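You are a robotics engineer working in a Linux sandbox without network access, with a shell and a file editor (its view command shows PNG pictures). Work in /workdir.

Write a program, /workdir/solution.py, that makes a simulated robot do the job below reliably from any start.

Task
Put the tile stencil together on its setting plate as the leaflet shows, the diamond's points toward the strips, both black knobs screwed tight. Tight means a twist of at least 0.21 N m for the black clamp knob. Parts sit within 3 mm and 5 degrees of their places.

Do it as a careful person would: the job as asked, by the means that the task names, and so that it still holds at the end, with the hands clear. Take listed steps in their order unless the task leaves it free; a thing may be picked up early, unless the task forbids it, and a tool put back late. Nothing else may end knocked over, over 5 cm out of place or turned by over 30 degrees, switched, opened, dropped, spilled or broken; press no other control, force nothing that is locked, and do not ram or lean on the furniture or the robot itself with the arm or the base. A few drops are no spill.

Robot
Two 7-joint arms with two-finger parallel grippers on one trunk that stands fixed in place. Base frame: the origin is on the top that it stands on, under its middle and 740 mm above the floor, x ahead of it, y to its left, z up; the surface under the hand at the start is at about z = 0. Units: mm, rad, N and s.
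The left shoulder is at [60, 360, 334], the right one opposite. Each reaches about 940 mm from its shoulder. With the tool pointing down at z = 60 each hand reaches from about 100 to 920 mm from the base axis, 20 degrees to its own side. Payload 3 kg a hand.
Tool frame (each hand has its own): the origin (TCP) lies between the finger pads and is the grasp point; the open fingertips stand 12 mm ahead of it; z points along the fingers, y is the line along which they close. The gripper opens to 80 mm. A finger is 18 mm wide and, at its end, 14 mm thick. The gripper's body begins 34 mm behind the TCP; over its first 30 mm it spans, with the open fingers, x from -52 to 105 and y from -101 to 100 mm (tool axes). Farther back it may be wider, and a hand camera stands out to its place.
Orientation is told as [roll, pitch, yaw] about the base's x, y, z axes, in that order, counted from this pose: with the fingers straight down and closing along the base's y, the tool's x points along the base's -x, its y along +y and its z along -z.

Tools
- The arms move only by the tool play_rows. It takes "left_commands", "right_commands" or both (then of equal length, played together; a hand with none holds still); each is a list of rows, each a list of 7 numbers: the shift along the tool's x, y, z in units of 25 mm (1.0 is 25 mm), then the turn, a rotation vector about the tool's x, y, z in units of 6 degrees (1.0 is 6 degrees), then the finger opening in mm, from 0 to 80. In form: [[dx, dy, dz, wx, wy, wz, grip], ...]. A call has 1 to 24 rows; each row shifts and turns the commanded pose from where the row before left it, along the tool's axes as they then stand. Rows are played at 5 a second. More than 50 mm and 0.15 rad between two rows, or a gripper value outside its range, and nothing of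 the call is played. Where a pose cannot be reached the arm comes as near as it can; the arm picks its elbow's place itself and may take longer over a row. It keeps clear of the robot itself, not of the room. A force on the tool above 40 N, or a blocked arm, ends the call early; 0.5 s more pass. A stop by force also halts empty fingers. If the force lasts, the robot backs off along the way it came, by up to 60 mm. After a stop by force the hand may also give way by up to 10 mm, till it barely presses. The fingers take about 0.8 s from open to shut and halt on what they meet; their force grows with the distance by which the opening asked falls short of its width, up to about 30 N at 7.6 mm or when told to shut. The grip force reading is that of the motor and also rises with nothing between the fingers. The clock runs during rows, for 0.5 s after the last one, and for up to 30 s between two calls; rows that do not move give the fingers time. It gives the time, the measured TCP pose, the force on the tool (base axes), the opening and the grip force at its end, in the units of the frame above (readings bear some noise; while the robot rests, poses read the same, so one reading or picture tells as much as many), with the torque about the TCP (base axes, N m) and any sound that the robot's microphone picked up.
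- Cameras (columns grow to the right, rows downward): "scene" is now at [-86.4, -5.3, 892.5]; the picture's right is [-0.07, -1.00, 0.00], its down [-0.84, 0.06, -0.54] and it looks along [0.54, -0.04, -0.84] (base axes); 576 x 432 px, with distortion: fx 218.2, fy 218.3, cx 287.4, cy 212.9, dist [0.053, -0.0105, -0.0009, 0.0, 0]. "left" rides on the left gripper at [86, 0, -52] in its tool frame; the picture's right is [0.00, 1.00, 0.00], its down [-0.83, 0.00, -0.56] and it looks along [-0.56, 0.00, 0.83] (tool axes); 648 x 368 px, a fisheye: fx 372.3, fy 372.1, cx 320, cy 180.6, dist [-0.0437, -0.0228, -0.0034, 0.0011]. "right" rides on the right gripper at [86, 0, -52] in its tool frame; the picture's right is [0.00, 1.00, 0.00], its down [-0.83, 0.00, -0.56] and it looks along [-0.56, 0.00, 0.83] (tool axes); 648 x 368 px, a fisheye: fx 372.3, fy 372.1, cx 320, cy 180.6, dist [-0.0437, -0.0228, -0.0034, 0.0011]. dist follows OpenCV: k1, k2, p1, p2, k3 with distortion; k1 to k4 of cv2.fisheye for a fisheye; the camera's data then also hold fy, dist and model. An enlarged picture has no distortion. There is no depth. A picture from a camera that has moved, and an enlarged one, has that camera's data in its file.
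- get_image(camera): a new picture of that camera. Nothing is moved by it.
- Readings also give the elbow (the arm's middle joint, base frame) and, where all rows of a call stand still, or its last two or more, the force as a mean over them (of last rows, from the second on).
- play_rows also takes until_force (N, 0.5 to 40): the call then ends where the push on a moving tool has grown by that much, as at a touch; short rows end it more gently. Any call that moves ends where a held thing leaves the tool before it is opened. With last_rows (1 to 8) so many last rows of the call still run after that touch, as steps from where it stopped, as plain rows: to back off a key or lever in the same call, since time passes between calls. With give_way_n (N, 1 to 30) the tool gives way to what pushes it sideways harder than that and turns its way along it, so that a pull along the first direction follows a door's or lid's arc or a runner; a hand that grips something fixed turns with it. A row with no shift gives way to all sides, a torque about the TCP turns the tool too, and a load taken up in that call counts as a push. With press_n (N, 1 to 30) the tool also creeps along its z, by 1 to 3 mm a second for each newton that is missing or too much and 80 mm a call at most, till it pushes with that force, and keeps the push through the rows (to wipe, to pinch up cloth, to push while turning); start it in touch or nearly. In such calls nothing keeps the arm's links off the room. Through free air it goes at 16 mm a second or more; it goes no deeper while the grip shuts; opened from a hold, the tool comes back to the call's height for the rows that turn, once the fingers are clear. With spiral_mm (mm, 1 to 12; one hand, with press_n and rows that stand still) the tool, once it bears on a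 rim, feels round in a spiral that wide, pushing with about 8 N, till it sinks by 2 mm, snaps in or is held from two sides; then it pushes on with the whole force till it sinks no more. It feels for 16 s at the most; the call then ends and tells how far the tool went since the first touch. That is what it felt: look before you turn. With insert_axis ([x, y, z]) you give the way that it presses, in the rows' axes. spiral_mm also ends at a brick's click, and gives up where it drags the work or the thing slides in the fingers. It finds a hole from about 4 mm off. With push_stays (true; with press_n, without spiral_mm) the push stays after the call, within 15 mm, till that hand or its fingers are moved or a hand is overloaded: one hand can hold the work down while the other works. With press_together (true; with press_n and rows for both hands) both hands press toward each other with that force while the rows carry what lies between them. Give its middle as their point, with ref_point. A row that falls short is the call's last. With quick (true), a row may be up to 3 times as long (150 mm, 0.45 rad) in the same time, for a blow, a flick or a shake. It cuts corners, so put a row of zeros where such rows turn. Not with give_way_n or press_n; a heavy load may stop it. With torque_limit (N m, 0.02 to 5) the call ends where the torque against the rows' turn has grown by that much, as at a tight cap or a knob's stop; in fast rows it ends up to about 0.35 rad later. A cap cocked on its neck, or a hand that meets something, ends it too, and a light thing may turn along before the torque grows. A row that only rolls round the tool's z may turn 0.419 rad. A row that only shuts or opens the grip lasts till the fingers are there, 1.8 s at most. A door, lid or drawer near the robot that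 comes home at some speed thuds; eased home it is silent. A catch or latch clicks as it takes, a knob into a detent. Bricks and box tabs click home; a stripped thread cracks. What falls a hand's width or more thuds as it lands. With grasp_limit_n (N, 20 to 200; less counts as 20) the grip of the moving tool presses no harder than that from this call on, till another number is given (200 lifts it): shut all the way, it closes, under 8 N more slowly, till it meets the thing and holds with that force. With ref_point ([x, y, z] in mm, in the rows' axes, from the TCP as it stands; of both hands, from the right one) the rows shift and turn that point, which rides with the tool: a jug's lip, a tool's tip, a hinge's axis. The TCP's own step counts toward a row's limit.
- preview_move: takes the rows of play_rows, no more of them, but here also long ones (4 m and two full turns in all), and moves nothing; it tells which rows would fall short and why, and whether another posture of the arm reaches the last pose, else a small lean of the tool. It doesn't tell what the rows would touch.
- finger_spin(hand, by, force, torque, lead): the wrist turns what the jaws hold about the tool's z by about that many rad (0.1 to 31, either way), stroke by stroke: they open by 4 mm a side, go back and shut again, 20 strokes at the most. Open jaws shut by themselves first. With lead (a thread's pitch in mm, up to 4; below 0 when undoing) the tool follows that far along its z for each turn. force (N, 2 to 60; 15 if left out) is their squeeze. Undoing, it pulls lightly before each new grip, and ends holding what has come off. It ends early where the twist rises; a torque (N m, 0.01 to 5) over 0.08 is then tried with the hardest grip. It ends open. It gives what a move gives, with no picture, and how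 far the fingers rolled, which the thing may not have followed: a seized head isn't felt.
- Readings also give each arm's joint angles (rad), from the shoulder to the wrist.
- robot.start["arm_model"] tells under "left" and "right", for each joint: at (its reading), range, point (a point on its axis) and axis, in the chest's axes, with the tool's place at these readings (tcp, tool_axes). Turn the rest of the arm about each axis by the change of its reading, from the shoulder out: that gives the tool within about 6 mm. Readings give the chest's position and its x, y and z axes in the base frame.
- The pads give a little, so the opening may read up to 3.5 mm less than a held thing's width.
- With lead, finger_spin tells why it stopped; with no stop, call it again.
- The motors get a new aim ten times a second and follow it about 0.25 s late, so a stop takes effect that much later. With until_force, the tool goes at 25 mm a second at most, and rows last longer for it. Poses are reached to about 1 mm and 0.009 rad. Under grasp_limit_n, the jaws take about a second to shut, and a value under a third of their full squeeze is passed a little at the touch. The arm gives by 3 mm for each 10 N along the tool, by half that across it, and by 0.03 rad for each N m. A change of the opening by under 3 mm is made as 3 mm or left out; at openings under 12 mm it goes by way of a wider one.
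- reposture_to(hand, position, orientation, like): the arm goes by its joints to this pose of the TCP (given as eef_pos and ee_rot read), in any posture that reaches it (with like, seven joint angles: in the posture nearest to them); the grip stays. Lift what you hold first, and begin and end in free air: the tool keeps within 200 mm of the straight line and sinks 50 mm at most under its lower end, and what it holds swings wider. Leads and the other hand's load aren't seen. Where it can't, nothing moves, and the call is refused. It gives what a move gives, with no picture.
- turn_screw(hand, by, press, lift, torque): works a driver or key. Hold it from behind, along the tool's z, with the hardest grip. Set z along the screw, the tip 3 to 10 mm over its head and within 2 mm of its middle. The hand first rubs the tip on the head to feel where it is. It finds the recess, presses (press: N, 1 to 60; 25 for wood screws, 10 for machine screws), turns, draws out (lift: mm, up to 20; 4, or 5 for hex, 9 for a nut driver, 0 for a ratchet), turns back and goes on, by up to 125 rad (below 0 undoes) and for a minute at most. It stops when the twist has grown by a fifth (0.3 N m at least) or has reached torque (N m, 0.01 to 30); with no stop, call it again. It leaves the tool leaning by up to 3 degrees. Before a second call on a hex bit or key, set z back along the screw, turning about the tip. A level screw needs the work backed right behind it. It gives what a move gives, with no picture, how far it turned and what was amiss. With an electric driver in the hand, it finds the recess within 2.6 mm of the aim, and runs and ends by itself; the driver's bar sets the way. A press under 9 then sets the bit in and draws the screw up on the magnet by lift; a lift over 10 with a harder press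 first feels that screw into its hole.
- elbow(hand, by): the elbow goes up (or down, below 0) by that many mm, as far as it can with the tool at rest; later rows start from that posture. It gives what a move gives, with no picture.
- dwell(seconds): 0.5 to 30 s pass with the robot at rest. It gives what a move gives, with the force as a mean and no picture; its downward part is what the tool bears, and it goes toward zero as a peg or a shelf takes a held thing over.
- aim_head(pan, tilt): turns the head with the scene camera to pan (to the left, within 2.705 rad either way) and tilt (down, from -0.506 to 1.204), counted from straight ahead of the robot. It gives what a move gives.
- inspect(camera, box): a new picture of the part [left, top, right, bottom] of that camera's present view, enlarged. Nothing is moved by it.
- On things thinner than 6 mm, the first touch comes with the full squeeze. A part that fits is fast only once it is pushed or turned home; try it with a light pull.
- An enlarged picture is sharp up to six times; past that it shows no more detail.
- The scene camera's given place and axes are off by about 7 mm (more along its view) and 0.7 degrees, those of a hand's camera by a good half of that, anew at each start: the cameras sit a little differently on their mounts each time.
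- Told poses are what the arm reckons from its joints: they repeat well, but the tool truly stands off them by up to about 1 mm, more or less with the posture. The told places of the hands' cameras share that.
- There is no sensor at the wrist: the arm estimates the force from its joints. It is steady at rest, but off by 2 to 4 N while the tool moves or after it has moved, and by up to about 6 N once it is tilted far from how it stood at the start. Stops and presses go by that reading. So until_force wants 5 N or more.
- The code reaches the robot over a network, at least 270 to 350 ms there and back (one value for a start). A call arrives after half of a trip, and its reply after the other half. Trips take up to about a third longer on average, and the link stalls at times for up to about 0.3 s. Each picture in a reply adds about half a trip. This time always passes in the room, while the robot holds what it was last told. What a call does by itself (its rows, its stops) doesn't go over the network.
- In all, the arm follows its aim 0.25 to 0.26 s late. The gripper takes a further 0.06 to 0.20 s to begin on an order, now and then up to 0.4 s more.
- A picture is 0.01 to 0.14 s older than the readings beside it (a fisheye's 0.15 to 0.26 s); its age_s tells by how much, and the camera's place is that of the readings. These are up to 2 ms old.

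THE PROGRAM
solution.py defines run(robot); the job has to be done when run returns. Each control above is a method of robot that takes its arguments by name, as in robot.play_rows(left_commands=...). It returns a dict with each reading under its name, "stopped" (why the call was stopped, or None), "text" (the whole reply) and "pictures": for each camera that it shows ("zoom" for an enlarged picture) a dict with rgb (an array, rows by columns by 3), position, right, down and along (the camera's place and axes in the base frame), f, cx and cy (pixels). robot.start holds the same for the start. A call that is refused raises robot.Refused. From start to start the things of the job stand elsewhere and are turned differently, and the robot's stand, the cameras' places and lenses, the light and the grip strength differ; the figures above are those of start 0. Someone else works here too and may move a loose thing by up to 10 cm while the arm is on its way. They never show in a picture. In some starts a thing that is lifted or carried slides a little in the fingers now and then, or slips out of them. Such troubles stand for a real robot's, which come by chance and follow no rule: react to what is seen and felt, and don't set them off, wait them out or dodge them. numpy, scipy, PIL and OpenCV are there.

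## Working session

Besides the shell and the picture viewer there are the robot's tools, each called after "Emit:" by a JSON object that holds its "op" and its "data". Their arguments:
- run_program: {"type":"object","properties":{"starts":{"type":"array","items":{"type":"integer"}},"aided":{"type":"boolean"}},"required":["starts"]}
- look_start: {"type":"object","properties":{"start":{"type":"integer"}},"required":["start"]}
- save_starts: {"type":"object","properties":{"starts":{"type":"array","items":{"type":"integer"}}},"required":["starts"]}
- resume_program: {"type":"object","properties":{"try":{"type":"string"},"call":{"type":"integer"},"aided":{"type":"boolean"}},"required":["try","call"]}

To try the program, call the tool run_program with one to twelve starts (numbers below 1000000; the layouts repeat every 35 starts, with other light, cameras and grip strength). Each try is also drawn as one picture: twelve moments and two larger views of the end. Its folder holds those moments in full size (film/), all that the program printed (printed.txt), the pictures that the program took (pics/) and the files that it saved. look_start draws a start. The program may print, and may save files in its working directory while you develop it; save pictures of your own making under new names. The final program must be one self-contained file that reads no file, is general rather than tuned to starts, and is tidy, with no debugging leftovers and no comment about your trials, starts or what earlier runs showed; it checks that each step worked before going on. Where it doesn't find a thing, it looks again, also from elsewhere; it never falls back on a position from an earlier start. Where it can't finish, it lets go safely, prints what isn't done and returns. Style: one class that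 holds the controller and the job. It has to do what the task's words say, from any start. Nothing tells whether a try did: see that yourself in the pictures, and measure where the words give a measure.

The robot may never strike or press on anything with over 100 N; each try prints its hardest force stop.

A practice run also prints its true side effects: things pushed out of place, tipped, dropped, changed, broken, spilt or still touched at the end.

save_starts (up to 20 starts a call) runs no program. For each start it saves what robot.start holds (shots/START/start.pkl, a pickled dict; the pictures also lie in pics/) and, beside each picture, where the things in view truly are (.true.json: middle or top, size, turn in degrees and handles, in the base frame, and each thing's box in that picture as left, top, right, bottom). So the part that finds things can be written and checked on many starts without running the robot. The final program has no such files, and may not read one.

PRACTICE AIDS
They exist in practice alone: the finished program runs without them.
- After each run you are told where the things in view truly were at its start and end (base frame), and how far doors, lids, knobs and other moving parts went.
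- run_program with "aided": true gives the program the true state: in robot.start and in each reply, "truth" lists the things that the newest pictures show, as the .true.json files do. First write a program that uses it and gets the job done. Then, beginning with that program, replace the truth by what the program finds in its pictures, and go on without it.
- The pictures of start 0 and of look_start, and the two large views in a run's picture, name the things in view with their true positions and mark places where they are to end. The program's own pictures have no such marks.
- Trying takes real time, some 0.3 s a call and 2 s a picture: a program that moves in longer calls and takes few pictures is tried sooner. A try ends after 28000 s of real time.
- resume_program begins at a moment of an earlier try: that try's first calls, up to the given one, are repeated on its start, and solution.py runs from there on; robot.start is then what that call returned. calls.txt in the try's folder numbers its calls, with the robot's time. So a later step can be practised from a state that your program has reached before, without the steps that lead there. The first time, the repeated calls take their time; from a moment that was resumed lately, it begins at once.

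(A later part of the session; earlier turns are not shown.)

```bash
cd /workdir; cat src/60_ctrl.py
```

```text
class Setback(Exception):
    """A step went wrong in a way that a fresh look and another try may mend."""


class StencilJob:
    """Controls the arms and cameras, and does the job."""

    def __init__(self, robot):
        self.robot = robot
        self.state = robot.start
        self.arms = {}
        for hand in HANDS:
            model, chest = robot.start['arm_model'][hand], np.array(robot.start['chest position'])
            self.arms[hand] = Record(
                axes=unit(np.array(model['axis'])), points=model['point'] + chest, zero=np.array(model['at']),
                limits=np.array(model['range']), tool=pose(model['tcp'] + chest, np.array(model['tool_axes']).T),
                at=self.told_pose(hand), grip=80.0, parked=False, mount=np.eye(4), load=None, hold=None, first_hold=None)
        self.things = []
        self.tried = []
        self.scene_fix = np.eye(4)

    # ------------------------------------------------------------ the world as it is known

    def thing(self, kind):
        return next((t for t in self.things if t.kind == kind), None)

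    def base_for(self, kind):
        return self.thing('plate' if kind == 'frame' else 'frame')

    def loose(self, kind):
        return [t for t in self.resting() if t.kind == kind and t.seat is None]

    def open_seats(self, kind):
        return [seat for seat in PARTS[kind].seats if not any(t.seat is seat for t in self.things)]

    def forget(self, thing):
        self.things = [t for t in self.things if t is not thing]

    def resting(self, *apart_from):
        """The things that are in no hand."""
        excluded = [*apart_from, *(arm.load for arm in self.arms.values())]
        return [t for t in self.things if not any(t is other for other in excluded)]

    def over_ground(self, points):
        """The heights of points over the board, or over the table beside it."""
        board = self.thing('board')
        if board is None:
            return points[..., 2]
        inside = (np.abs(apply(inv(board.pose), points)[..., :2]) < board.model.corners.max(0)[:2]).all(-1)
        return points[..., 2] - BOARD_TOP * inside

    def gaps(self, tool, opening, things, run_up=0.0):
        """How far the hand stays from the ground and from things, when it comes along its own axis."""
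        boxes = hand_boxes(opening)
        boxes[:, 2, 0] -= run_up
        corners = apply(tool, box_corners(boxes))
        low, high = corners.min(0) - 16, corners.max(0) + 16
        clouds = [np.full((1, 3), 1e4)]
        for thing in things:
            centre = centre_of(thing)
            if norm(centre - np.clip(centre, low, high)) < thing.model.radius:
                cloud = thing.model.edge if thing.kind == 'board' else thing.model.cloud
                cloud = cloud[cloud @ thing.pose[2, :3] > low[2] - thing.pose[2, 3]]
                clouds.append(apply(inv(tool) @ thing.pose, cloud))
        return min(16.0, self.over_ground(corners).min()), min(16.0, box_distance(np.concatenate(clouds), boxes))

    def load_gap(self, model, place, things):
        """How far a part at this pose stays from things other than the board."""
        centre = apply(place, model.centre)
        clouds = [apply(t.pose, t.model.cloud) for t in things
                  if t.kind != 'board' and norm(centre_of(t) - centre) < t.model.radius + model.radius + 50]
        if not clouds:
            return 50.0
        points = apply(place, thinned(model.cloud, 200))
        return min(50.0, cKDTree(np.concatenate(clouds), balanced_tree=False).query(points, distance_upper_bound=50)[0].min())

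    def trunk_gap(self, tool):
        """How much room the hand has toward the arms' bases and the head's pole."""
        heights = np.arange(0, 400, 10.0)
        posts = [(*arm.points[0, :2], 105) for arm in self.arms.values()] + [(0, 0, 50)]
        return min(box_distance(apply(inv(tool), np.outer(heights, Z) + (x, y, 0)), np.array(HAND_BODY)) - radius
                   for x, y, radius in posts)

    # ------------------------------------------------------------ moving

    def told_pose(self, hand):
        rotation = Rotation.from_euler('xyz', self.state[hand + '_ee_rot']).as_matrix()
        return pose(self.state[hand + '_eef_pos'], rotation @ TOOL_DOWN)

    def joints(self, hand):
        return np.array(self.state[hand + '_joint angles'])

    def play(self, hand, path, stride=40.0, rest=0, **options):
        """Moves the tool through the poses of a path; tells whether it got to the end."""
        arm = self.arms[hand]
        stops = stops_along(arm.at, path, stride)
        stops += stops[-1:] * rest
        for first in range(0, len(stops) - 1, 24):
            batch = stops[first:first + 25]
            self.state = self.robot.play_rows(**{hand + '_commands': rows_through(batch, arm.grip)}, **options)
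            distance, angle = apart(self.told_pose(hand), batch[-1])
            if self.state['stopped'] or distance > 6 or angle > 0.06:
                arm.at = self.told_pose(hand)
                return False
            arm.at = batch[-1]
        return True

    def move(self, hand, path, **options):
        if not self.play(hand, path, **options):
            raise Setback(f"the {hand} arm did not get through: {self.state['stopped']}")

    def feel(self, hand, goal, force=8.0):
        """Moves slowly and stops at a touch; returns how far short of the goal the tool is then."""
        self.play(hand, [goal], stride=4.0, until_force=force)
        return apart(self.told_pose(hand), goal)[0]

    def set_grip(self, hand, opening):
        self.arms[hand].grip = opening
        self.play(hand, [], rest=3)
        return self.state[hand + '_opening']

    def in_reach(self, hand, path):
        stops = [self.arms[hand].at, *thinned(np.array(path[:-3] or path[:1]), 20), *path[-3:]]
        reply = self.robot.preview_move(**{hand + '_commands': rows_through(stops, self.arms[hand].grip)})
        return not any('short' in key for key in reply)

    def reposture(self, hand, joints):
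        goal = forward(self.arms[hand], joints)[0]
        angles = Rotation.from_matrix(goal[:3, :3] @ TOOL_DOWN).as_euler('xyz')
        for _ in range(3):
            self.state = self.robot.reposture_to(hand=hand, position=goal[:3, 3].tolist(),
                                                 orientation=angles.tolist(), like=joints.tolist())
            self.arms[hand].at = self.told_pose(hand)
            if not self.state['stopped']:
                return
        raise Setback(f"the {hand} arm did not get through: {self.state['stopped']}")

    def route(self, hand, goal):
        """A path to the goal that takes the hand and its load over everything, or None."""
        arm, things = self.arms[hand], self.resting()

        def is_free(tool):
            if min(self.gaps(tool, arm.grip, things)) < 14:
                return False
            return not arm.load or self.load_gap(arm.load.model, tool @ arm.hold, things) > 12

        for height in (0, 70, 90, 110, 140, 180, 240, 320):
            ends = [raised(tool, max(0, height - tool[2, 3])) for tool in (arm.at, goal)]
            if not all(map(is_free, ends)):
                continue
            first, last = solve(arm, ends[0], self.joints(hand)), posture(arm, ends[1])
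            if first is None or last is None:
                continue
            arc = [forward(arm, joints)[0] for joints in np.linspace(first, last, 25)]
            count = int(np.ceil(sum(np.max(np.divide(apart(a, b), (36, 0.125))) for a, b in zip(arc, arc[1:]))))
            path = [forward(arm, joints)[0] for joints in np.linspace(first, last, count + 1)[1:-1]]
            levels = np.linspace(ends[0][2, 3], ends[1][2, 3], count + 1)[1:-1]
            path = [raised(tool, level - tool[2, 3]) for tool, level in zip(path, levels)]
            if all(is_free(tool) and self.trunk_gap(tool) > 0 for tool in path):
                return ends[:int(height > arm.at[2, 3])] + path + ends[1:1 + int(height > goal[2, 3])] + [goal]
        return None

    def travel(self, hand, goal, onward=()):
        """Takes the tool to a goal from which it can go onward; tells whether there was a way."""
        if self.trunk_gap(goal) < 0 or posture(self.arms[hand], goal) is None:
            return False
        self.wake(hand)
        path = self.route(hand, goal)
        if path is None or not self.in_reach(hand, path + list(onward)):
            return False
        self.move(hand, path, rest=2)
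        if abs(self.joints(hand)[2]) > 0.4:
            self.state = self.robot.elbow(hand=hand, by=200)
        return True

    def park(self, hand):
        """Swings an arm out of the way and out of the scene camera's sight."""
        arm = self.arms[hand]
        if arm.parked:
            return
        self.move(hand, self.route(hand, forward(arm, READY)[0]) or [raised(arm.at, max(0, 330 - arm.at[2, 3]))])
        arm.parked = True
        self.reposture(hand, PARKED)

    def wake(self, hand):
        """Makes this the arm that works, with the other one parked."""
        for other in HANDS:
            if other != hand and not self.arms[other].load:
                self.park(other)
        if self.arms[hand].parked:
            self.reposture(hand, READY)
            self.arms[hand].parked = False

    # ------------------------------------------------------------ looking

    def look(self, hand):
        """A view from a hand's camera. Its told place is steadier than the tool's own reading."""
        arm = self.arms[hand]
        picture = self.robot.get_image(camera=hand)['pictures'][hand]
        told = camera_of(picture)
        tool = told @ inv(CAMERA)
        view = make_view(picture, told @ arm.mount, [finger_triangles(tool, self.state[hand + '_opening'])])
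        view.hand, view.tool = hand, tool
        arm.at = blend(arm.at, tool, 0.7)
        return view

    def settled(self, kind, place, eye, limit):
        """Slides a pose along the line of sight, by limit at most, until it rests on the ground."""
        ray = eye - apply(place, MODELS[kind].centre)
        shifts = np.outer(np.arange(-limit, limit, 0.25), ray / ray[2])
        heights = self.over_ground(apply(place, thinned(MODELS[kind].edge, 300)) + shifts[:, None])
        first = np.argmax(np.quantile(heights, 0.02, axis=1) > -0.1)
        return canonical(kind, pose(shifts[first] * (first > 0)) @ place)

    def scene_views(self):
        """The scene camera's whole picture, and a finer one of the table in front of the robot."""
        for hand in HANDS:
            self.park(hand)
        self.state = self.robot.aim_head(pan=0.03, tilt=1.08)
        picture = self.robot.get_image(camera='scene')['pictures']['scene']
        whole = make_view(picture, self.scene_fix @ camera_of(picture))
        tiles = []
        for y in (430, 60, -310):
            spots = project(whole, np.array([(x, y + dy, 0) for x in (70, 690) for dy in (-170, 170)]))
            box = np.clip([spots.min(0), spots.max(0)], 0, whole.size).round().astype(int).ravel().tolist()
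            tiles.append(self.robot.inspect(camera='scene', box=box)['pictures']['zoom'])
        return whole, make_view(stitched(tiles), whole.camera)

    def find_bench(self):
        """Finds the board, the plate and the leaflet, sets the cameras right by them, and finds the parts."""
        self.scene_fix = np.eye(4)
        whole, fine = self.scene_views()
        board = find('board', fine, [], *TABLE, floors=(0.0,))
        plate = find('plate', fine, [], *TABLE, floors=(BOARD_TOP,))
        if min(board.score, plate.score) < 0.4:
            raise Setback('the board and the setting plate were not found')
        seen = fit(MODELS['board'], board.pose, [fine], [], 3, (10, 10, 15, 0.03, 0.03, 0.05)).pose
        levelled = flat(*seen[:2, 3], 0, yaw_of(seen)) @ inv(seen)
        self.things = [new_thing('board', levelled @ seen)]
        self.things.append(new_thing('plate', self.settled('plate', levelled @ plate.pose, fine.eye, 30)))
        leaflet = find('leaflet', whole, [], (620, 50, 0), (200, 500), floors=(0.0,))
        if leaflet.score > 0.4:
            self.things.append(new_thing('leaflet', levelled @ leaflet.pose))
        rough = self.thing('plate').pose
        for hand in HANDS:
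            self.calibrate(hand)
        exact = self.thing('plate').pose
        if not alike(rough, exact, 30, 0.08):
            raise Setback('the setting plate has been moved')
        shift = flat(*exact[:2, 3], 0, yaw_of(exact)) @ inv(flat(*rough[:2, 3], 0, yaw_of(rough)))
        for thing in self.resting(self.thing('plate')):
            thing.pose = shift @ thing.pose
        self.scene_fix = shift @ levelled
        fine.camera = self.scene_fix @ fine.camera
        fine.eye = fine.camera[:3, 3]
        self.take_stock(fine)
        self.things += [new_thing('holder', t.pose) for t in self.things if 'strip' in t.kind and tilt_of(t.pose) < 0.5]

    def calibrate(self, hand):
        """Finds how a hand's camera sits on its mount, from several views of the plate."""
        arm, plate = self.arms[hand], self.thing('plate')
        sights = []
        for yaw, lean, distance in ((0, -0.3, 290), (1.0, -0.3, 290), (1.0, 0, 220), (0, 0.1, 190), (-0.6, -0.5, 260),
                                    (-1.4, 0, 220), (-1.4, -0.3, 290), (-2.3, -0.3, 260), (0.5, -0.5, 260)):
            if len(sights) < 7 and self.travel(hand, aimed(arm, centre_of(plate), yaw, lean, distance)):
                view = self.look(hand)
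                found = find('plate', view, [], centre_of(plate), 130, floors=(BOARD_TOP,))
                if found.score > 0.4:
                    seen = fit(plate.model, found.pose, [view], [], 1.5, (8, 8, 8, 0.03, 0.03, 0.03)).pose
                    quarters = np.round((yaw_of(plate.pose) - yaw_of(seen)) / (np.pi / 2))
                    sights.append((view.tool @ CAMERA, inv(view.camera) @ seen @ flat(0, 0, 0, quarters * np.pi / 2)))
        if len(sights) < 4:
            raise Setback(f'the {hand} camera did not see the setting plate')

        def misses(unknowns):
            mount, place = pose(unknowns[:3], turn(unknowns[3:6])), flat(*unknowns[6:8], BOARD_TOP, unknowns[8])
            return np.concatenate([offset(place, camera @ mount @ seen, Z * 6) * (1, 1, 1, 80, 80, 120)
                                   for camera, seen in sights] + [unknowns[:3] / 20])

        start = np.r_[np.zeros(6), plate.pose[:2, 3], yaw_of(plate.pose)]
        best = least_squares(misses, start, loss='soft_l1', f_scale=0.5, x_scale='jac').x
        if np.abs(misses(best)).max() > 6:
            raise Setback(f'the views of the {hand} camera do not agree')
        arm.mount = pose(best[:3], turn(best[3:6]))
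        plate.pose = flat(*best[6:8], BOARD_TOP, best[8])

    def shift_assembly(self, base, place):
        """Gives the plate or the frame a new pose, and moves the parts that it holds along with it."""
        change = place @ inv(base.pose)
        for thing in self.things:
            if thing is base or thing.seat:
                thing.pose = change @ thing.pose

    def refind_plate(self, view):
        """Looks whether the plate has been moved."""
        plate = self.thing('plate')
        found = find('plate', view, [], centre_of(plate), 150, (BOARD_TOP,))
        if found.score > 0.3:
            seen = self.settled('plate', found.pose, view.eye, 30)
            yaw = yaw_of(plate.pose) + (yaw_of(seen) - yaw_of(plate.pose) + np.pi / 4) % (np.pi / 2) - np.pi / 4
            place = flat(*seen[:2, 3], BOARD_TOP, yaw)
            if not alike(plate.pose, place, 5, 0.04):
                self.shift_assembly(plate, place)

    def take_stock(self, view):
        """Finds all loose parts afresh in a view of the whole table."""
        self.things = [t for t in self.things if t.seat or t.kind not in PARTS]
        for kind in sorted(PARTS, key=lambda kind: -MODELS[kind].radius):
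            for _ in self.open_seats(kind):
                found = find(kind, view, self.things, *TABLE)
                if found.score < 0.4:
                    break
                self.things.append(new_thing(kind, self.settled(kind, found.pose, view.eye, 30)))

    def survey(self):
        view = self.scene_views()[1]
        self.refind_plate(view)
        self.take_stock(view)

    def observe(self, thing, view, span):
        """Measures a loose part from close by; tells whether it was seen."""
        found = find(thing.kind, view, self.resting(thing), centre_of(thing), span, (6.0, 35.0), [thing.pose])
        seen = found.score > 0.45 and found.share > 0.3
        if seen:
            thing.pose = self.settled(thing.kind, found.pose, view.eye, 2.5)
        return seen

    def hands_for(self, spot):
        """The hands, the one that is awake or else nearer to a spot first."""
        return sorted(HANDS, key=lambda hand: (self.arms[hand].parked, norm(self.arms[hand].points[0, :2] - spot[:2])))

    def view_of(self, thing, hand=None, tool=None):
        """A close view of a part, best by a hand that holds it, or is to hold it, at the given pose."""
        for hand in [hand] * bool(hand) + self.hands_for(centre_of(thing)):
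            self.arms[hand].grip = 80.0
            if any(self.travel(hand, lookout) for lookout in lookouts(self.arms[hand], thing, tool)):
                return self.look(hand)
        raise Setback(f'found no way to look at the {thing.kind}')

    def gaze(self, spot):
        """A wide view of a place from one of the hands' cameras, or None."""
        for hand in self.hands_for(spot):
            self.arms[hand].grip = 80.0
            for lean, yaw in itertools.product((0, -0.3), (0, 1.0, -1.0)):
                if self.travel(hand, aimed(self.arms[hand], spot, yaw, lean, 260)):
                    return self.look(hand)
        return None

    def search(self, kind):
        """Looks for a missing part with the scene camera, then with the hands from place to place."""
        self.survey()
        homes = [self.base_for(kind).pose @ seat[0] for seat in self.open_seats(kind)]
        spots = [(x, y, 0) for y in (50, 270, 490, -170, -390) for x in (350, 170, 530)]
        for spot in [centre_of(self.thing('plate')), *np.array(spots)]:
            if self.loose(kind):
                return
            view = self.gaze(spot)
            found = view and find(kind, view, self.things, spot, 160, (6.0, 35.0), homes)
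            if found and found.score > 0.45:
                self.things.append(new_thing(kind, self.settled(kind, found.pose, view.eye, 5)))
        if not self.loose(kind):
            raise Setback(f'found no {kind}')
```

```bash
cd /workdir; cat src/70_plan.py
```

```text
    # ------------------------------------------------------------ planning

    def tool_cost(self, hand, tool, opening, things):
        """What it costs to bring the hand to a pose along its own axis; infinite where it cannot be done."""
        arm, room = self.arms[hand], self.trunk_gap(tool)
        joints = posture(arm, tool) if room > 0 else None
        if joints is None or solve(arm, backed(tool, 70), joints) is None:
            return np.inf
        ground, gap = self.gaps(tool, opening, things, RUN_UP)
        if min(ground, gap) < 0.8:
            return np.inf
        margin = np.minimum(joints - arm.limits[:, 0], arm.limits[:, 1] - joints)
        strain = np.maximum(0, 1 - margin / (0.3, 0.3, 0.3, 0.2, 0.3, 0.2, 0.6)).sum() + 2 * max(0, 1 - joints[3])
        return 2 / ground + 4 / gap + 2 * strain + 2 * max(0, 1 - room / 25) + abs(joints[2])

    def release_height(self, hand, part, tool, things):
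        """The cost of bringing a held part down as far as the fingers can go, and its height over the seat then."""
        def is_free(height):
            return min(self.gaps(raised(tool, height), part.width + 2, things)) > 1.5

        low, high = 0.0, part.release
        if tilt_of(tool) < STEEP or not is_free(high):
            return np.inf, 0.0
        if is_free(low):
            high = low
        while high - low > 0.5:
            low, high = (low, (low + high) / 2) if is_free((low + high) / 2) else ((low + high) / 2, high)
        return self.tool_cost(hand, raised(tool, high + 3), part.width + 2, things), high

    def best_seating(self, hand, thing, grasp, seat, memory):
        """The best way to bring a part, held so, to its seat: the cost, its pose there and the height of release."""
        things, best = self.resting(thing), (np.inf, None, 0)
        for local in seat if can_seat(thing.kind, grasp) else ():
            place = self.base_for(thing.kind).pose @ local
            key = hand, *np.rint((place @ grasp) * 20).flat
            if key not in memory:
                memory[key] = self.release_height(hand, PARTS[thing.kind], place @ grasp, things)
            cost, lift = memory[key]
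            if thing.kind == 'frame':
                cost += 3 * abs(place[0, 0])
            if thing.kind in ('ring', 'knob'):
                cost += 0.2 * np.arccos(np.clip(-(place @ grasp)[0, 0], -1, 1))
            if cost < best[0]:
                best = cost, local, lift
        return best

    def free_spots(self, thing):
        """The places on the board, in easy reach, with the most room for a part."""
        board = self.thing('board')
        taken = [apply(t.pose, t.model.edge) for t in self.resting(thing) if t.kind != 'leaflet']
        places = [board.pose @ flat(x, y, BOARD_TOP) for x in range(-90, 121, 30) for y in range(-360, 361, 30)]
        places = [place for place in places
                  if min(norm(place[:2, 3] - arm.points[0, :2]) for arm in self.arms.values()) > 290
                  and np.abs(apply(inv(self.thing('plate').pose), place[:3, 3])).max() > 105]
        spots = np.array(places)[:, :2, 3]
        room = cKDTree(np.concatenate(taken)[:, :2]).query(spots)[0] - thing.model.radius
        cost = 0.03 * norm(spots - thing.pose[:2, 3], axis=1) + 0.05 * np.abs(spots[:, 0] - board.pose[0, 3])
        return [places[i] for i in np.argsort(cost - np.minimum(room, 50))[:3]]

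    def best_rest(self, hand, thing, grasp, memory):
        """The best way to put a part, held so, down within easy reach: the cost and the tool's pose."""
        things, opening, best = self.resting(thing), width_in(thing.kind, grasp) + 14, (np.inf, None)
        if id(thing) not in memory:
            memory[id(thing)] = self.free_spots(thing)
        level_pads = turn(Z * np.arctan2(grasp[0, 1], grasp[1, 1]))
        rests = [(cost, turn(Y * side * np.radians(tilt)) @ level_pads)
                 for tilt, cost in PARTS[thing.kind].rests.items() for side in ((1, -1) if tilt else (1,))]
        rests.append((20, thing.pose[:3, :3]))
        for (cost, stance), spot, yaw in itertools.product(rests, memory[id(thing)], np.arange(8) * np.pi / 4):
            if cost >= best[0]:
                break
            place = spot @ pose(rotation=turn(Z * yaw) @ stance)
            place = raised(place, BOARD_TOP - apply(place, thing.model.corners)[:, 2].min())
            tool = place @ grasp
            if tilt_of(tool) < STEEP:
                continue
            key = hand, 'rest', *np.rint(tool * 20).flat
            if key not in memory:
                drop = np.clip(2 - self.gaps(tool, opening, [])[0], 0, 4)
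                memory[key] = drop + self.tool_cost(hand, raised(tool, drop), opening, things)
            cost += memory[key] + 3 * abs(place[0, 0] if 'strip' in thing.kind else place[0, 2] * (place[2, 2] < 0.7))
            if cost < best[0] and self.load_gap(thing.model, place, things) > 5:
                best = cost, tool
        return best

    def plans(self, things, seat):
        """Ways to fetch one of these parts toward a seat, the best first."""
        yield from self.ranked(things, seat, proper_grasps)
        yield from self.ranked(things, seat, makeshift_grasps)

    def ranked(self, things, seat, grasps):
        """Works out the cost of each grasp stage by stage, only as far as it may still be the best."""
        queue, memory = [], {}
        for thing in things:
            for grasp, cost in grasps(thing):
                tool = thing.pose @ grasp
                for hand, arm in self.arms.items() if tilt_of(tool) > STEEP else ():
                    distance, angle = apart(arm.at, tool)
                    effort = 3.0 if arm.parked else min(1.0, distance / 150 + angle) + 0.1 * angle
                    plan = Record(thing=thing, hand=hand, grasp=grasp, tool=tool, stage='take')
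                    queue.append((cost + effort + np.pi - tilt_of(tool), len(queue), plan))
        heapq.heapify(queue)
        while queue:
            cost, order, plan = heapq.heappop(queue)
            if plan.stage == 'take':
                opening = width_in(plan.thing.kind, plan.grasp) + STRADDLE
                extra = self.tool_cost(plan.hand, plan.tool, opening, self.resting())
                extra += 3 * sum(hand == plan.hand and alike(tool, plan.tool, 8, 0.2) for hand, tool in self.tried)
                plan.stage = 'seat' if grasps is proper_grasps else 'ready'
            elif plan.stage == 'seat':
                extra = self.best_seating(plan.hand, plan.thing, plan.grasp, seat, memory)[0]
                plan.stage, extra = ('ready', extra) if extra < np.inf else ('rest', 12)
            elif plan.stage == 'rest':
                extra = self.best_rest(plan.hand, plan.thing, plan.grasp, memory)[0]
                plan.stage = 'ready'
            else:
                extra = np.inf
                yield plan
            if extra < np.inf:
                heapq.heappush(queue, (cost + extra, order, plan))
```

```bash
cd /workdir; cat src/80_job.py
```

```text
    # ------------------------------------------------------------ taking and putting down

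    def examine(self, kind, seat):
        """Picks the loose part that is easiest to take, and measures it and its neighbours from close by."""
        things = self.loose(kind)
        for _ in range(3):
            plan = next(self.plans(things, seat), Record(thing=things[-1], hand=None, tool=None))
            thing, things = plan.thing, [plan.thing]
            view, expected = self.view_of(thing, plan.hand, plan.tool), centre_of(thing)
            if not (self.observe(thing, view, 25) or self.observe(thing, view, 130)):
                self.forget(thing)
                raise Setback(f'the {kind} is not where it was')
            if norm(centre_of(thing) - expected) < 25:
                break
        for other in self.resting(thing):
            near = norm(centre_of(other) - centre_of(thing)) < 90 + other.model.radius
            if near and other.kind in PARTS and 'strip' not in other.kind and not other.seat:
                self.observe(other, view, 15)
        return thing

    def approach(self, thing, seat):
        """Brings a hand before a part and returns the plan for taking it."""
        for plan in itertools.islice(self.plans([thing], seat), 20):
            self.tried.append((plan.hand, plan.tool))
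            self.arms[plan.hand].grip = width_in(thing.kind, plan.grasp) + STRADDLE
            if self.travel(plan.hand, backed(plan.tool, RUN_UP), [plan.tool]):
                return plan
        raise Setback(f'found no way to take the {thing.kind}')

    def shut_on(self, hand, thing, grasp):
        if not EMPTY < self.set_grip(hand, 0.0) < width_in(thing.kind, grasp) + 3.5:
            raise Setback(f'the fingers missed the {thing.kind}')
        self.arms[hand].load, self.arms[hand].hold = thing, inv(grasp)

    def is_holding(self, hand):
        return bool(self.arms[hand].load) and self.state[hand + '_opening'] > EMPTY

    def take(self, plan):
        hand, arm, thing = plan.hand, self.arms[plan.hand], plan.thing
        deeper = 3.0 * by_edges(thing.kind, plan.grasp)
        self.move(hand, [backed(plan.tool, 30)], stride=15, rest=1)
        if self.feel(hand, backed(plan.tool, -deeper)) > 2.5 + deeper:
            raise Setback(f'the fingers met something on the way to the {thing.kind}')
        self.shut_on(hand, thing, plan.grasp)
        gauged = 'strip' not in thing.kind or can_seat(thing.kind, plan.grasp)
        if gauged and 'strip' in thing.kind:
            self.gauge_strip(hand)
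        things = self.resting()
        height = next((h for h in (14, 24, 34) if self.load_gap(thing.model, raised(thing.pose, h), things) > 4), 44)
        lifted = raised(arm.at, height)
        self.move(hand, stops_along(arm.at, [lifted], 5)[1:] + [backed(lifted, 35)], stride=12, rest=2)
        if gauged:
            self.measure_hold(hand, self.look(hand))

    def fit_strip(self, view):
        """Fits a held strip, which the hand's own camera sees edge-on: only its end tells where it is."""
        arm = self.arms[view.hand]
        place = view.tool @ arm.first_hold
        others = triangles_in(t for t in self.resting() if t.kind != 'board')
        return measure(arm.load.model, place, view, others, 4, covariance(place, (3, 0.5, 0.1, 0.008, 0.001, 0.008)))

    def gauge_strip(self, hand):
        """Measures how a strip sits in the fingers while it still stands, so that its height is known."""
        arm, view = self.arms[hand], self.look(hand)
        centre = arm.load.model.centre
        change = offset(arm.hold, inv(view.tool) @ arm.load.pose, centre) * (1, 0, 1, 0, 1, 0)
        arm.first_hold = nudged(arm.hold, change, apply(arm.hold, centre))
        arm.hold = arm.first_hold = inv(view.tool) @ self.fit_strip(view).pose

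    def measure_hold(self, hand, view):
        """Measures how the part sits in the fingers."""
        arm, thing = self.arms[hand], self.arms[hand].load
        if not self.is_holding(hand):
            raise Setback(f'the {thing.kind} slipped out of the fingers')
        place = view.tool @ arm.hold
        if 'strip' in thing.kind:
            found = self.fit_strip(view)
            if abs((inv(view.tool @ arm.first_hold) @ found.pose)[0, 3]) > 0.9:
                raise Setback(f'the {thing.kind} has slid in the fingers')
        else:
            others = triangles_in(t for t in self.resting() if t.kind != 'board')
            sigma = covariance(view.tool, (4, 1.5, 4, 0.03, 0.2, 0.05))
            found = measure(thing.model, place, view, others, 3, sigma)
            for x, z, angle in itertools.product((0, -6, 6), (0, 6), (0, -0.1, 0.1, -0.25, 0.25, -0.5, 0.5)):
                if found.score < 0.55:
                    slid = view.tool @ pose((x, 0, z), turn(Y * angle)) @ arm.hold
                    other = measure(thing.model, slid, view, others, 4, sigma)
                    found = other if other.score > found.score + 0.05 else found
        if found.score < 0.3:
            raise Setback(f'the {thing.kind} is not seen in the fingers')
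        spin = yaw_of(inv(place) @ found.pose) if thing.kind in ('ring', 'knob') else 0.0
        thing.pose = found.pose @ flat(0, 0, 0, -spin)
        arm.hold = inv(view.tool) @ thing.pose

    def withdraw(self, hand, opening):
        """Opens the fingers no wider than needed and draws the hand back."""
        tool = self.arms[hand].at
        self.set_grip(hand, min(80.0, opening))
        self.move(hand, stops_along(tool, [backed(tool, 24)], 8)[1:] + [backed(tool, 55)], stride=16)

    def let_go(self, hand):
        arm, thing = self.arms[hand], self.arms[hand].load
        thing.pose = canonical(thing.kind, arm.at @ arm.hold)
        arm.load = None
        self.withdraw(hand, self.state[hand + '_opening'] + 13)

    def put_down(self, hand):
        """Puts the held part down where it can be taken afresh, or else right below the hand."""
        arm, thing = self.arms[hand], self.arms[hand].load
        tool = self.best_rest(hand, thing, inv(arm.hold), {})[1]
        if tool is None or not self.travel(hand, raised(tool, 25), [tool]):
            tool = raised(arm.at, -self.over_ground(apply(arm.at @ arm.hold, thing.model.corners)).min())
        self.feel(hand, raised(tool, -5), 6.0)
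        self.let_go(hand)

    def hand_over(self, giver):
        """Passes a strip that is held by its edges to the other hand, which takes it by its faces."""
        taker, side = ('right', -1) if giver == 'left' else ('left', 1)
        thing, held = self.arms[giver].load, inv(self.arms[giver].hold)
        grasp = tool_at((-55 * np.sign(held[0, 3]), 0, HEIGHT), np.pi * (held[0, 3] < 0))
        slant = pose(rotation=turn(-X * side * np.pi / 4)) @ flat(0, 0, 0, np.pi * (held[1, 2] * side < 0))
        places = [flat(x, 0, 230, yaw) @ slant for x in (380, 440) for yaw in np.radians(range(-80, 81, 10))]
        costs = [self.tool_cost(taker, p @ grasp, 40, []) + self.tool_cost(giver, p @ held, 40, []) for p in places]
        for choice in np.argsort(costs)[:6]:
            tool = places[choice] @ grasp
            if self.travel(giver, places[choice] @ held):
                self.arms[taker].grip = 40.0
                if self.travel(taker, backed(tool, RUN_UP), [tool]):
                    break
        else:
            raise Setback(f'found no way to hand the {thing.kind} over')
        self.feel(taker, tool)
        self.shut_on(taker, thing, grasp)
        self.arms[giver].load = None
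        self.withdraw(giver, HEIGHT + 25)
        return taker

    # ------------------------------------------------------------ seating

    def measure_base(self, base, view):
        """Measures the plate, or the frame on it; tells whether it is where it was thought to be."""
        others = triangles_in(t for t in self.things if t is not base and t.kind != 'board')
        found = measure(base.model, base.pose, view, others, 3, (3, 3, 0.5, 0.003, 0.003, 0.03))
        if found.score > 0.35:
            self.shift_assembly(base, found.pose)
        return found.score > 0.35

    def line_up(self, hand, local):
        """Brings the held part just over its seat by sight; tells whether hold and seat stayed as planned."""
        arm = self.arms[hand]
        thing, planned = arm.load, arm.hold
        base, entry = self.base_for(thing.kind), PARTS[thing.kind].entry
        for glance in range(6):
            view = self.look(hand)
            self.measure_hold(hand, view)
            if not self.measure_base(base, view):
                self.move(hand, [raised(arm.at, 110)], stride=20, rest=2)
                self.refind_plate(self.look(hand))
                return False
            if not alike(planned, arm.hold, 3, 0.06):
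                return False
            misses = corner_misses(thing.model, thing.pose, base.pose @ local)
            if np.abs(misses[:, :2]).max() < 0.4 + 0.08 * glance and misses[:, 2].max() < entry + 5:
                break
            tool = base.pose @ local @ inv(arm.hold)
            detour = [raised(arm.at, 3)] if misses[:, 2].min() < entry + 5 else []
            self.move(hand, detour + [raised(tool, entry + 6), raised(tool, entry + 2.5)], stride=8, rest=2)
        return True

    def feel_round(self, hand, goal):
        """Lets the held part feel for its hole; returns how far over the goal the tool is then."""
        arm = self.arms[hand]
        self.play(hand, [], rest=5, press_n=9, spiral_mm=3, insert_axis=(-arm.at[2, :3]).tolist())
        arm.at = self.told_pose(hand)
        return arm.at[2, 3] - goal[2, 3]

    def insert(self, hand, seat):
        """Lowers the held part into a seat; tells whether that can be done as it is held."""
        arm = self.arms[hand]
        thing, part, base = arm.load, PARTS[arm.load.kind], self.base_for(arm.load.kind)
        for attempt in range(4):
            _, local, release = self.best_seating(hand, thing, inv(arm.hold), seat, {})
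            if local is None:
                return False
            tool = base.pose @ local @ inv(arm.hold)
            if not self.travel(hand, raised(tool, part.entry + 20), [raised(tool, release)]):
                return False
            if not self.line_up(hand, local):
                continue
            tool = base.pose @ local @ inv(arm.hold)
            short = self.feel(hand, raised(tool, release))
            if short > part.slack and attempt and self.is_holding(hand):
                short = self.feel_round(hand, raised(tool, release))
            if not self.is_holding(hand):
                raise Setback(f'the {thing.kind} slipped out of the fingers')
            if short < part.slack:
                return True
            self.move(hand, [raised(arm.at, tool[2, 3] + part.entry + 8 - arm.at[2, 3])], stride=5)
        raise Setback(f'the {thing.kind} would not go in')

    def screw(self, hand, knob):
        """Turns the knob between the fingers until it is tight."""
        arm = self.arms[hand]
        arm.load = None
        for _ in range(5):
            self.state = self.robot.finger_spin(hand=hand, by=31, force=20, torque=TWIST, lead=1.0)
            arm.at, arm.grip = self.told_pose(hand), self.state[hand + '_opening']
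            if self.state['stopped']:
                break
        knob.tight = 'rose to the torque' in str(self.state['stopped'])
        self.withdraw(hand, PARTS['knob'].width + 13)

    def reach_over(self, hand, thing, tools, opening, height):
        """Brings the hand over the first of the poses that it can come down to, and returns that pose."""
        self.arms[hand].grip = opening
        for tool in tools:
            if self.tool_cost(hand, raised(tool, height), opening, self.resting(thing)) < np.inf:
                if self.travel(hand, raised(tool, height + 25), [tool]):
                    return tool
        raise Setback(f'found no way to the {thing.kind} in its seat')

    def tighten(self, hand, knob, home):
        """Takes a knob that sits on its stud, and screws it down."""
        height = np.clip(knob.pose[2, 3] - home[2, 3], 0, PARTS['knob'].slack)
        tools = [tool_at(home[:3, 3] + Z * (KNOB_TOP + height), yaw) for yaw in np.radians(ROUND)]
        tools.sort(key=lambda tool: apart(tool, self.arms[hand].at)[1])
        self.feel(hand, self.reach_over(hand, knob, tools, PARTS['knob'].width + STRADDLE, 0))
        self.screw(hand, knob)

    def press_home(self, hand, thing, home):
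        """Presses a part down with the fingertips, and turns the diamond true; tells whether they got down."""
        part, top = PARTS[thing.kind], thing.model.corners[:, 2].max()
        twist = yaw_of(inv(home) @ thing.pose) if thing.kind == 'diamond' else 0.0
        across, opening = (90, 60.0) if 'strip' in thing.kind else (0, part.width - 22.0)
        slope = inv(home)[:2, :3] @ thing.pose[:3, 2]
        yaws = sorted(np.radians(part.yaws) + np.radians(across), key=lambda yaw: -abs(slope @ turn(Z * yaw)[:2, 1]))
        tools = [home @ tool_at(Z * (top + FINGERTIP), yaw + twist) for yaw in yaws]
        tool = self.reach_over(hand, thing, tools, opening, 4)
        short = self.feel(hand, raised(tool, -3), 12.0) - 3
        if abs(twist) > 0.03:
            self.play(hand, [self.arms[hand].at @ flat(0, 0, 0, twist)], press_n=8)
        self.arms[hand].at = self.told_pose(hand)
        self.move(hand, [raised(self.arms[hand].at, 30)], stride=10)
        return short < 1.8

    def home_of(self, thing, seat):
        """Of a seat's equivalent poses, the one that is nearest to the part's."""
        return min((self.base_for(thing.kind).pose @ local for local in seat), key=lambda p: apart(p, thing.pose)[1])

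    def measure_in_seat(self, thing, seat, view):
        """Measures a part that should be in a seat: whether it is there, its height over it and its turn."""
        self.measure_base(self.base_for(thing.kind), view)
        home = self.home_of(thing, seat)
        others = triangles_in(t for t in self.resting(thing) if t.kind != 'board')
        sigma = covariance(home, (0.8, 0.6, 4, 0.005 if 'strip' in thing.kind else 0.05, 0.05, 0.1))
        starts = [home, home @ flat(0, 0, 0, yaw_of(inv(home) @ thing.pose))]
        for height, pitch in itertools.product((4, 8, 13), (0, 1, -1) if thing.model.radius > 50 else (0,)):
            starts.append(home @ pose(Z * height, turn(Y * pitch * height / 80)))
        fits = [measure(thing.model, start, view, others, 3, sigma) for start in starts]
        best = max(fits, key=lambda found: found.score * (1.15 if found is fits[0] else 1))
        there = best.score > 0.35
        return Record(there=there, pose=best.pose, home=home, share=best.share,
                      height=corner_misses(thing.model, best.pose, home)[:, 2].max(),
                      twist=abs(yaw_of(inv(home) @ best.pose)) * (thing.kind == 'diamond'))

    def confirm(self, thing, seat, hand=None, tool=None):
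        """Checks that a part is down in a seat, and presses or screws it home where it is not."""
        thing.seat, pressed = None, False
        for attempt in range(4):
            view = self.view_of(thing, hand, tool)
            seen = self.measure_in_seat(thing, seat, view)
            if not seen.there:
                break
            thing.pose = seen.pose
            down = seen.height < (3.5 if pressed else 2.0)
            if down and seen.twist < 0.05 and (thing.tight or thing.kind != 'knob'):
                thing.pose, thing.seat = seen.pose if thing.kind == 'frame' else seen.home, seat
                break
            if attempt == 3 or thing.kind == 'frame':
                break
            if thing.kind == 'knob':
                self.tighten(view.hand, thing, seen.home)
            else:
                pressed = self.press_home(view.hand, thing, seen.home)
        return thing.seat is not None

    def review(self):
        """Looks over all that sits in the frame, and sees to any part that has come up again."""
        view = self.gaze(centre_of(self.thing('frame')))
        parts = [t for t in self.things if t.seat and t.kind != 'frame']
        for thing, seen in [(t, self.measure_in_seat(t, t.seat, view)) for t in parts if view]:
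            if not seen.there or seen.height > 2.5 or seen.twist > 0.06:
                self.confirm(thing, thing.seat)

    # ------------------------------------------------------------ the job

    def install(self, kind, seat):
        """One try at filling a seat. A part that cannot be seated as it is held is put down to be taken afresh."""
        if not self.loose(kind):
            self.search(kind)
        thing = self.examine(kind, seat)
        for other in self.open_seats(kind):
            if alike(self.home_of(thing, other), thing.pose, 10, 0.8) and self.confirm(thing, other):
                return
        plan = self.approach(thing, seat)
        hand = plan.hand
        self.take(plan)
        if by_edges(kind, plan.grasp):
            return self.put_down(self.hand_over(hand))
        if not self.insert(hand, seat):
            return self.put_down(hand)
        tool = self.arms[hand].at
        if kind == 'knob':
            thing.pose = self.home_of(thing, seat)
            self.screw(hand, thing)
        else:
            self.let_go(hand)
        if not self.confirm(thing, seat, hand, tool):
            raise Setback(f'the {kind} did not go home')

    def free_hand(self, hand):
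        """Puts down what a hand still holds, and draws it back from the work."""
        arm = self.arms[hand]
        if self.is_holding(hand):
            self.play(hand, [raised(arm.at, 25)], stride=6)
            return self.put_down(hand)
        if arm.load:
            self.forget(arm.load)
            arm.load = None
        if not arm.parked and arm.at[2, 3] < 110:
            opening = self.state[hand + '_opening']
            self.withdraw(hand, opening + 13 * (opening > arm.grip + 1))

    def attempt(self, action, *arguments):
        """Carries out an action; tells whether it went without a setback. After one, the hands are freed."""
        try:
            action(*arguments)
            return True
        except (Setback, self.robot.Refused) as setback:
            print(f'Setback: {setback}')
        for hand in HANDS * 2 if action != self.free_hand else ():
            self.attempt(self.free_hand, hand)
        return False

    def next_step(self):
        return next(((kind, seat) for kind in PARTS for seat in self.open_seats(kind)), None)

    def assemble(self):
        """Works through the leaflet until all is done or one kind of part has had its tries."""
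        tries = {kind: 7 + 3 * len(part.seats) for kind, part in PARTS.items()}
        setbacks, reviewed = 0, False
        while self.next_step():
            kind, seat = self.next_step()
            if kind == 'handle' and not reviewed:
                reviewed = True
                self.attempt(self.review)
                continue
            if not tries[kind]:
                return
            tries[kind] -= 1
            setbacks = 0 if self.attempt(self.install, kind, seat) else setbacks + 1
            if setbacks and setbacks % 2 == 0:
                self.attempt(self.survey)

    def run(self):
        if any(self.attempt(self.find_bench) for _ in range(4)):
            self.assemble()
        for hand in HANDS:
            self.attempt(self.park, hand)
        for kind in PARTS:
            if self.open_seats(kind):
                print(f'Not done: {len(self.open_seats(kind))} x {kind}')


def run(robot):
    StencilJob(robot).run()
```

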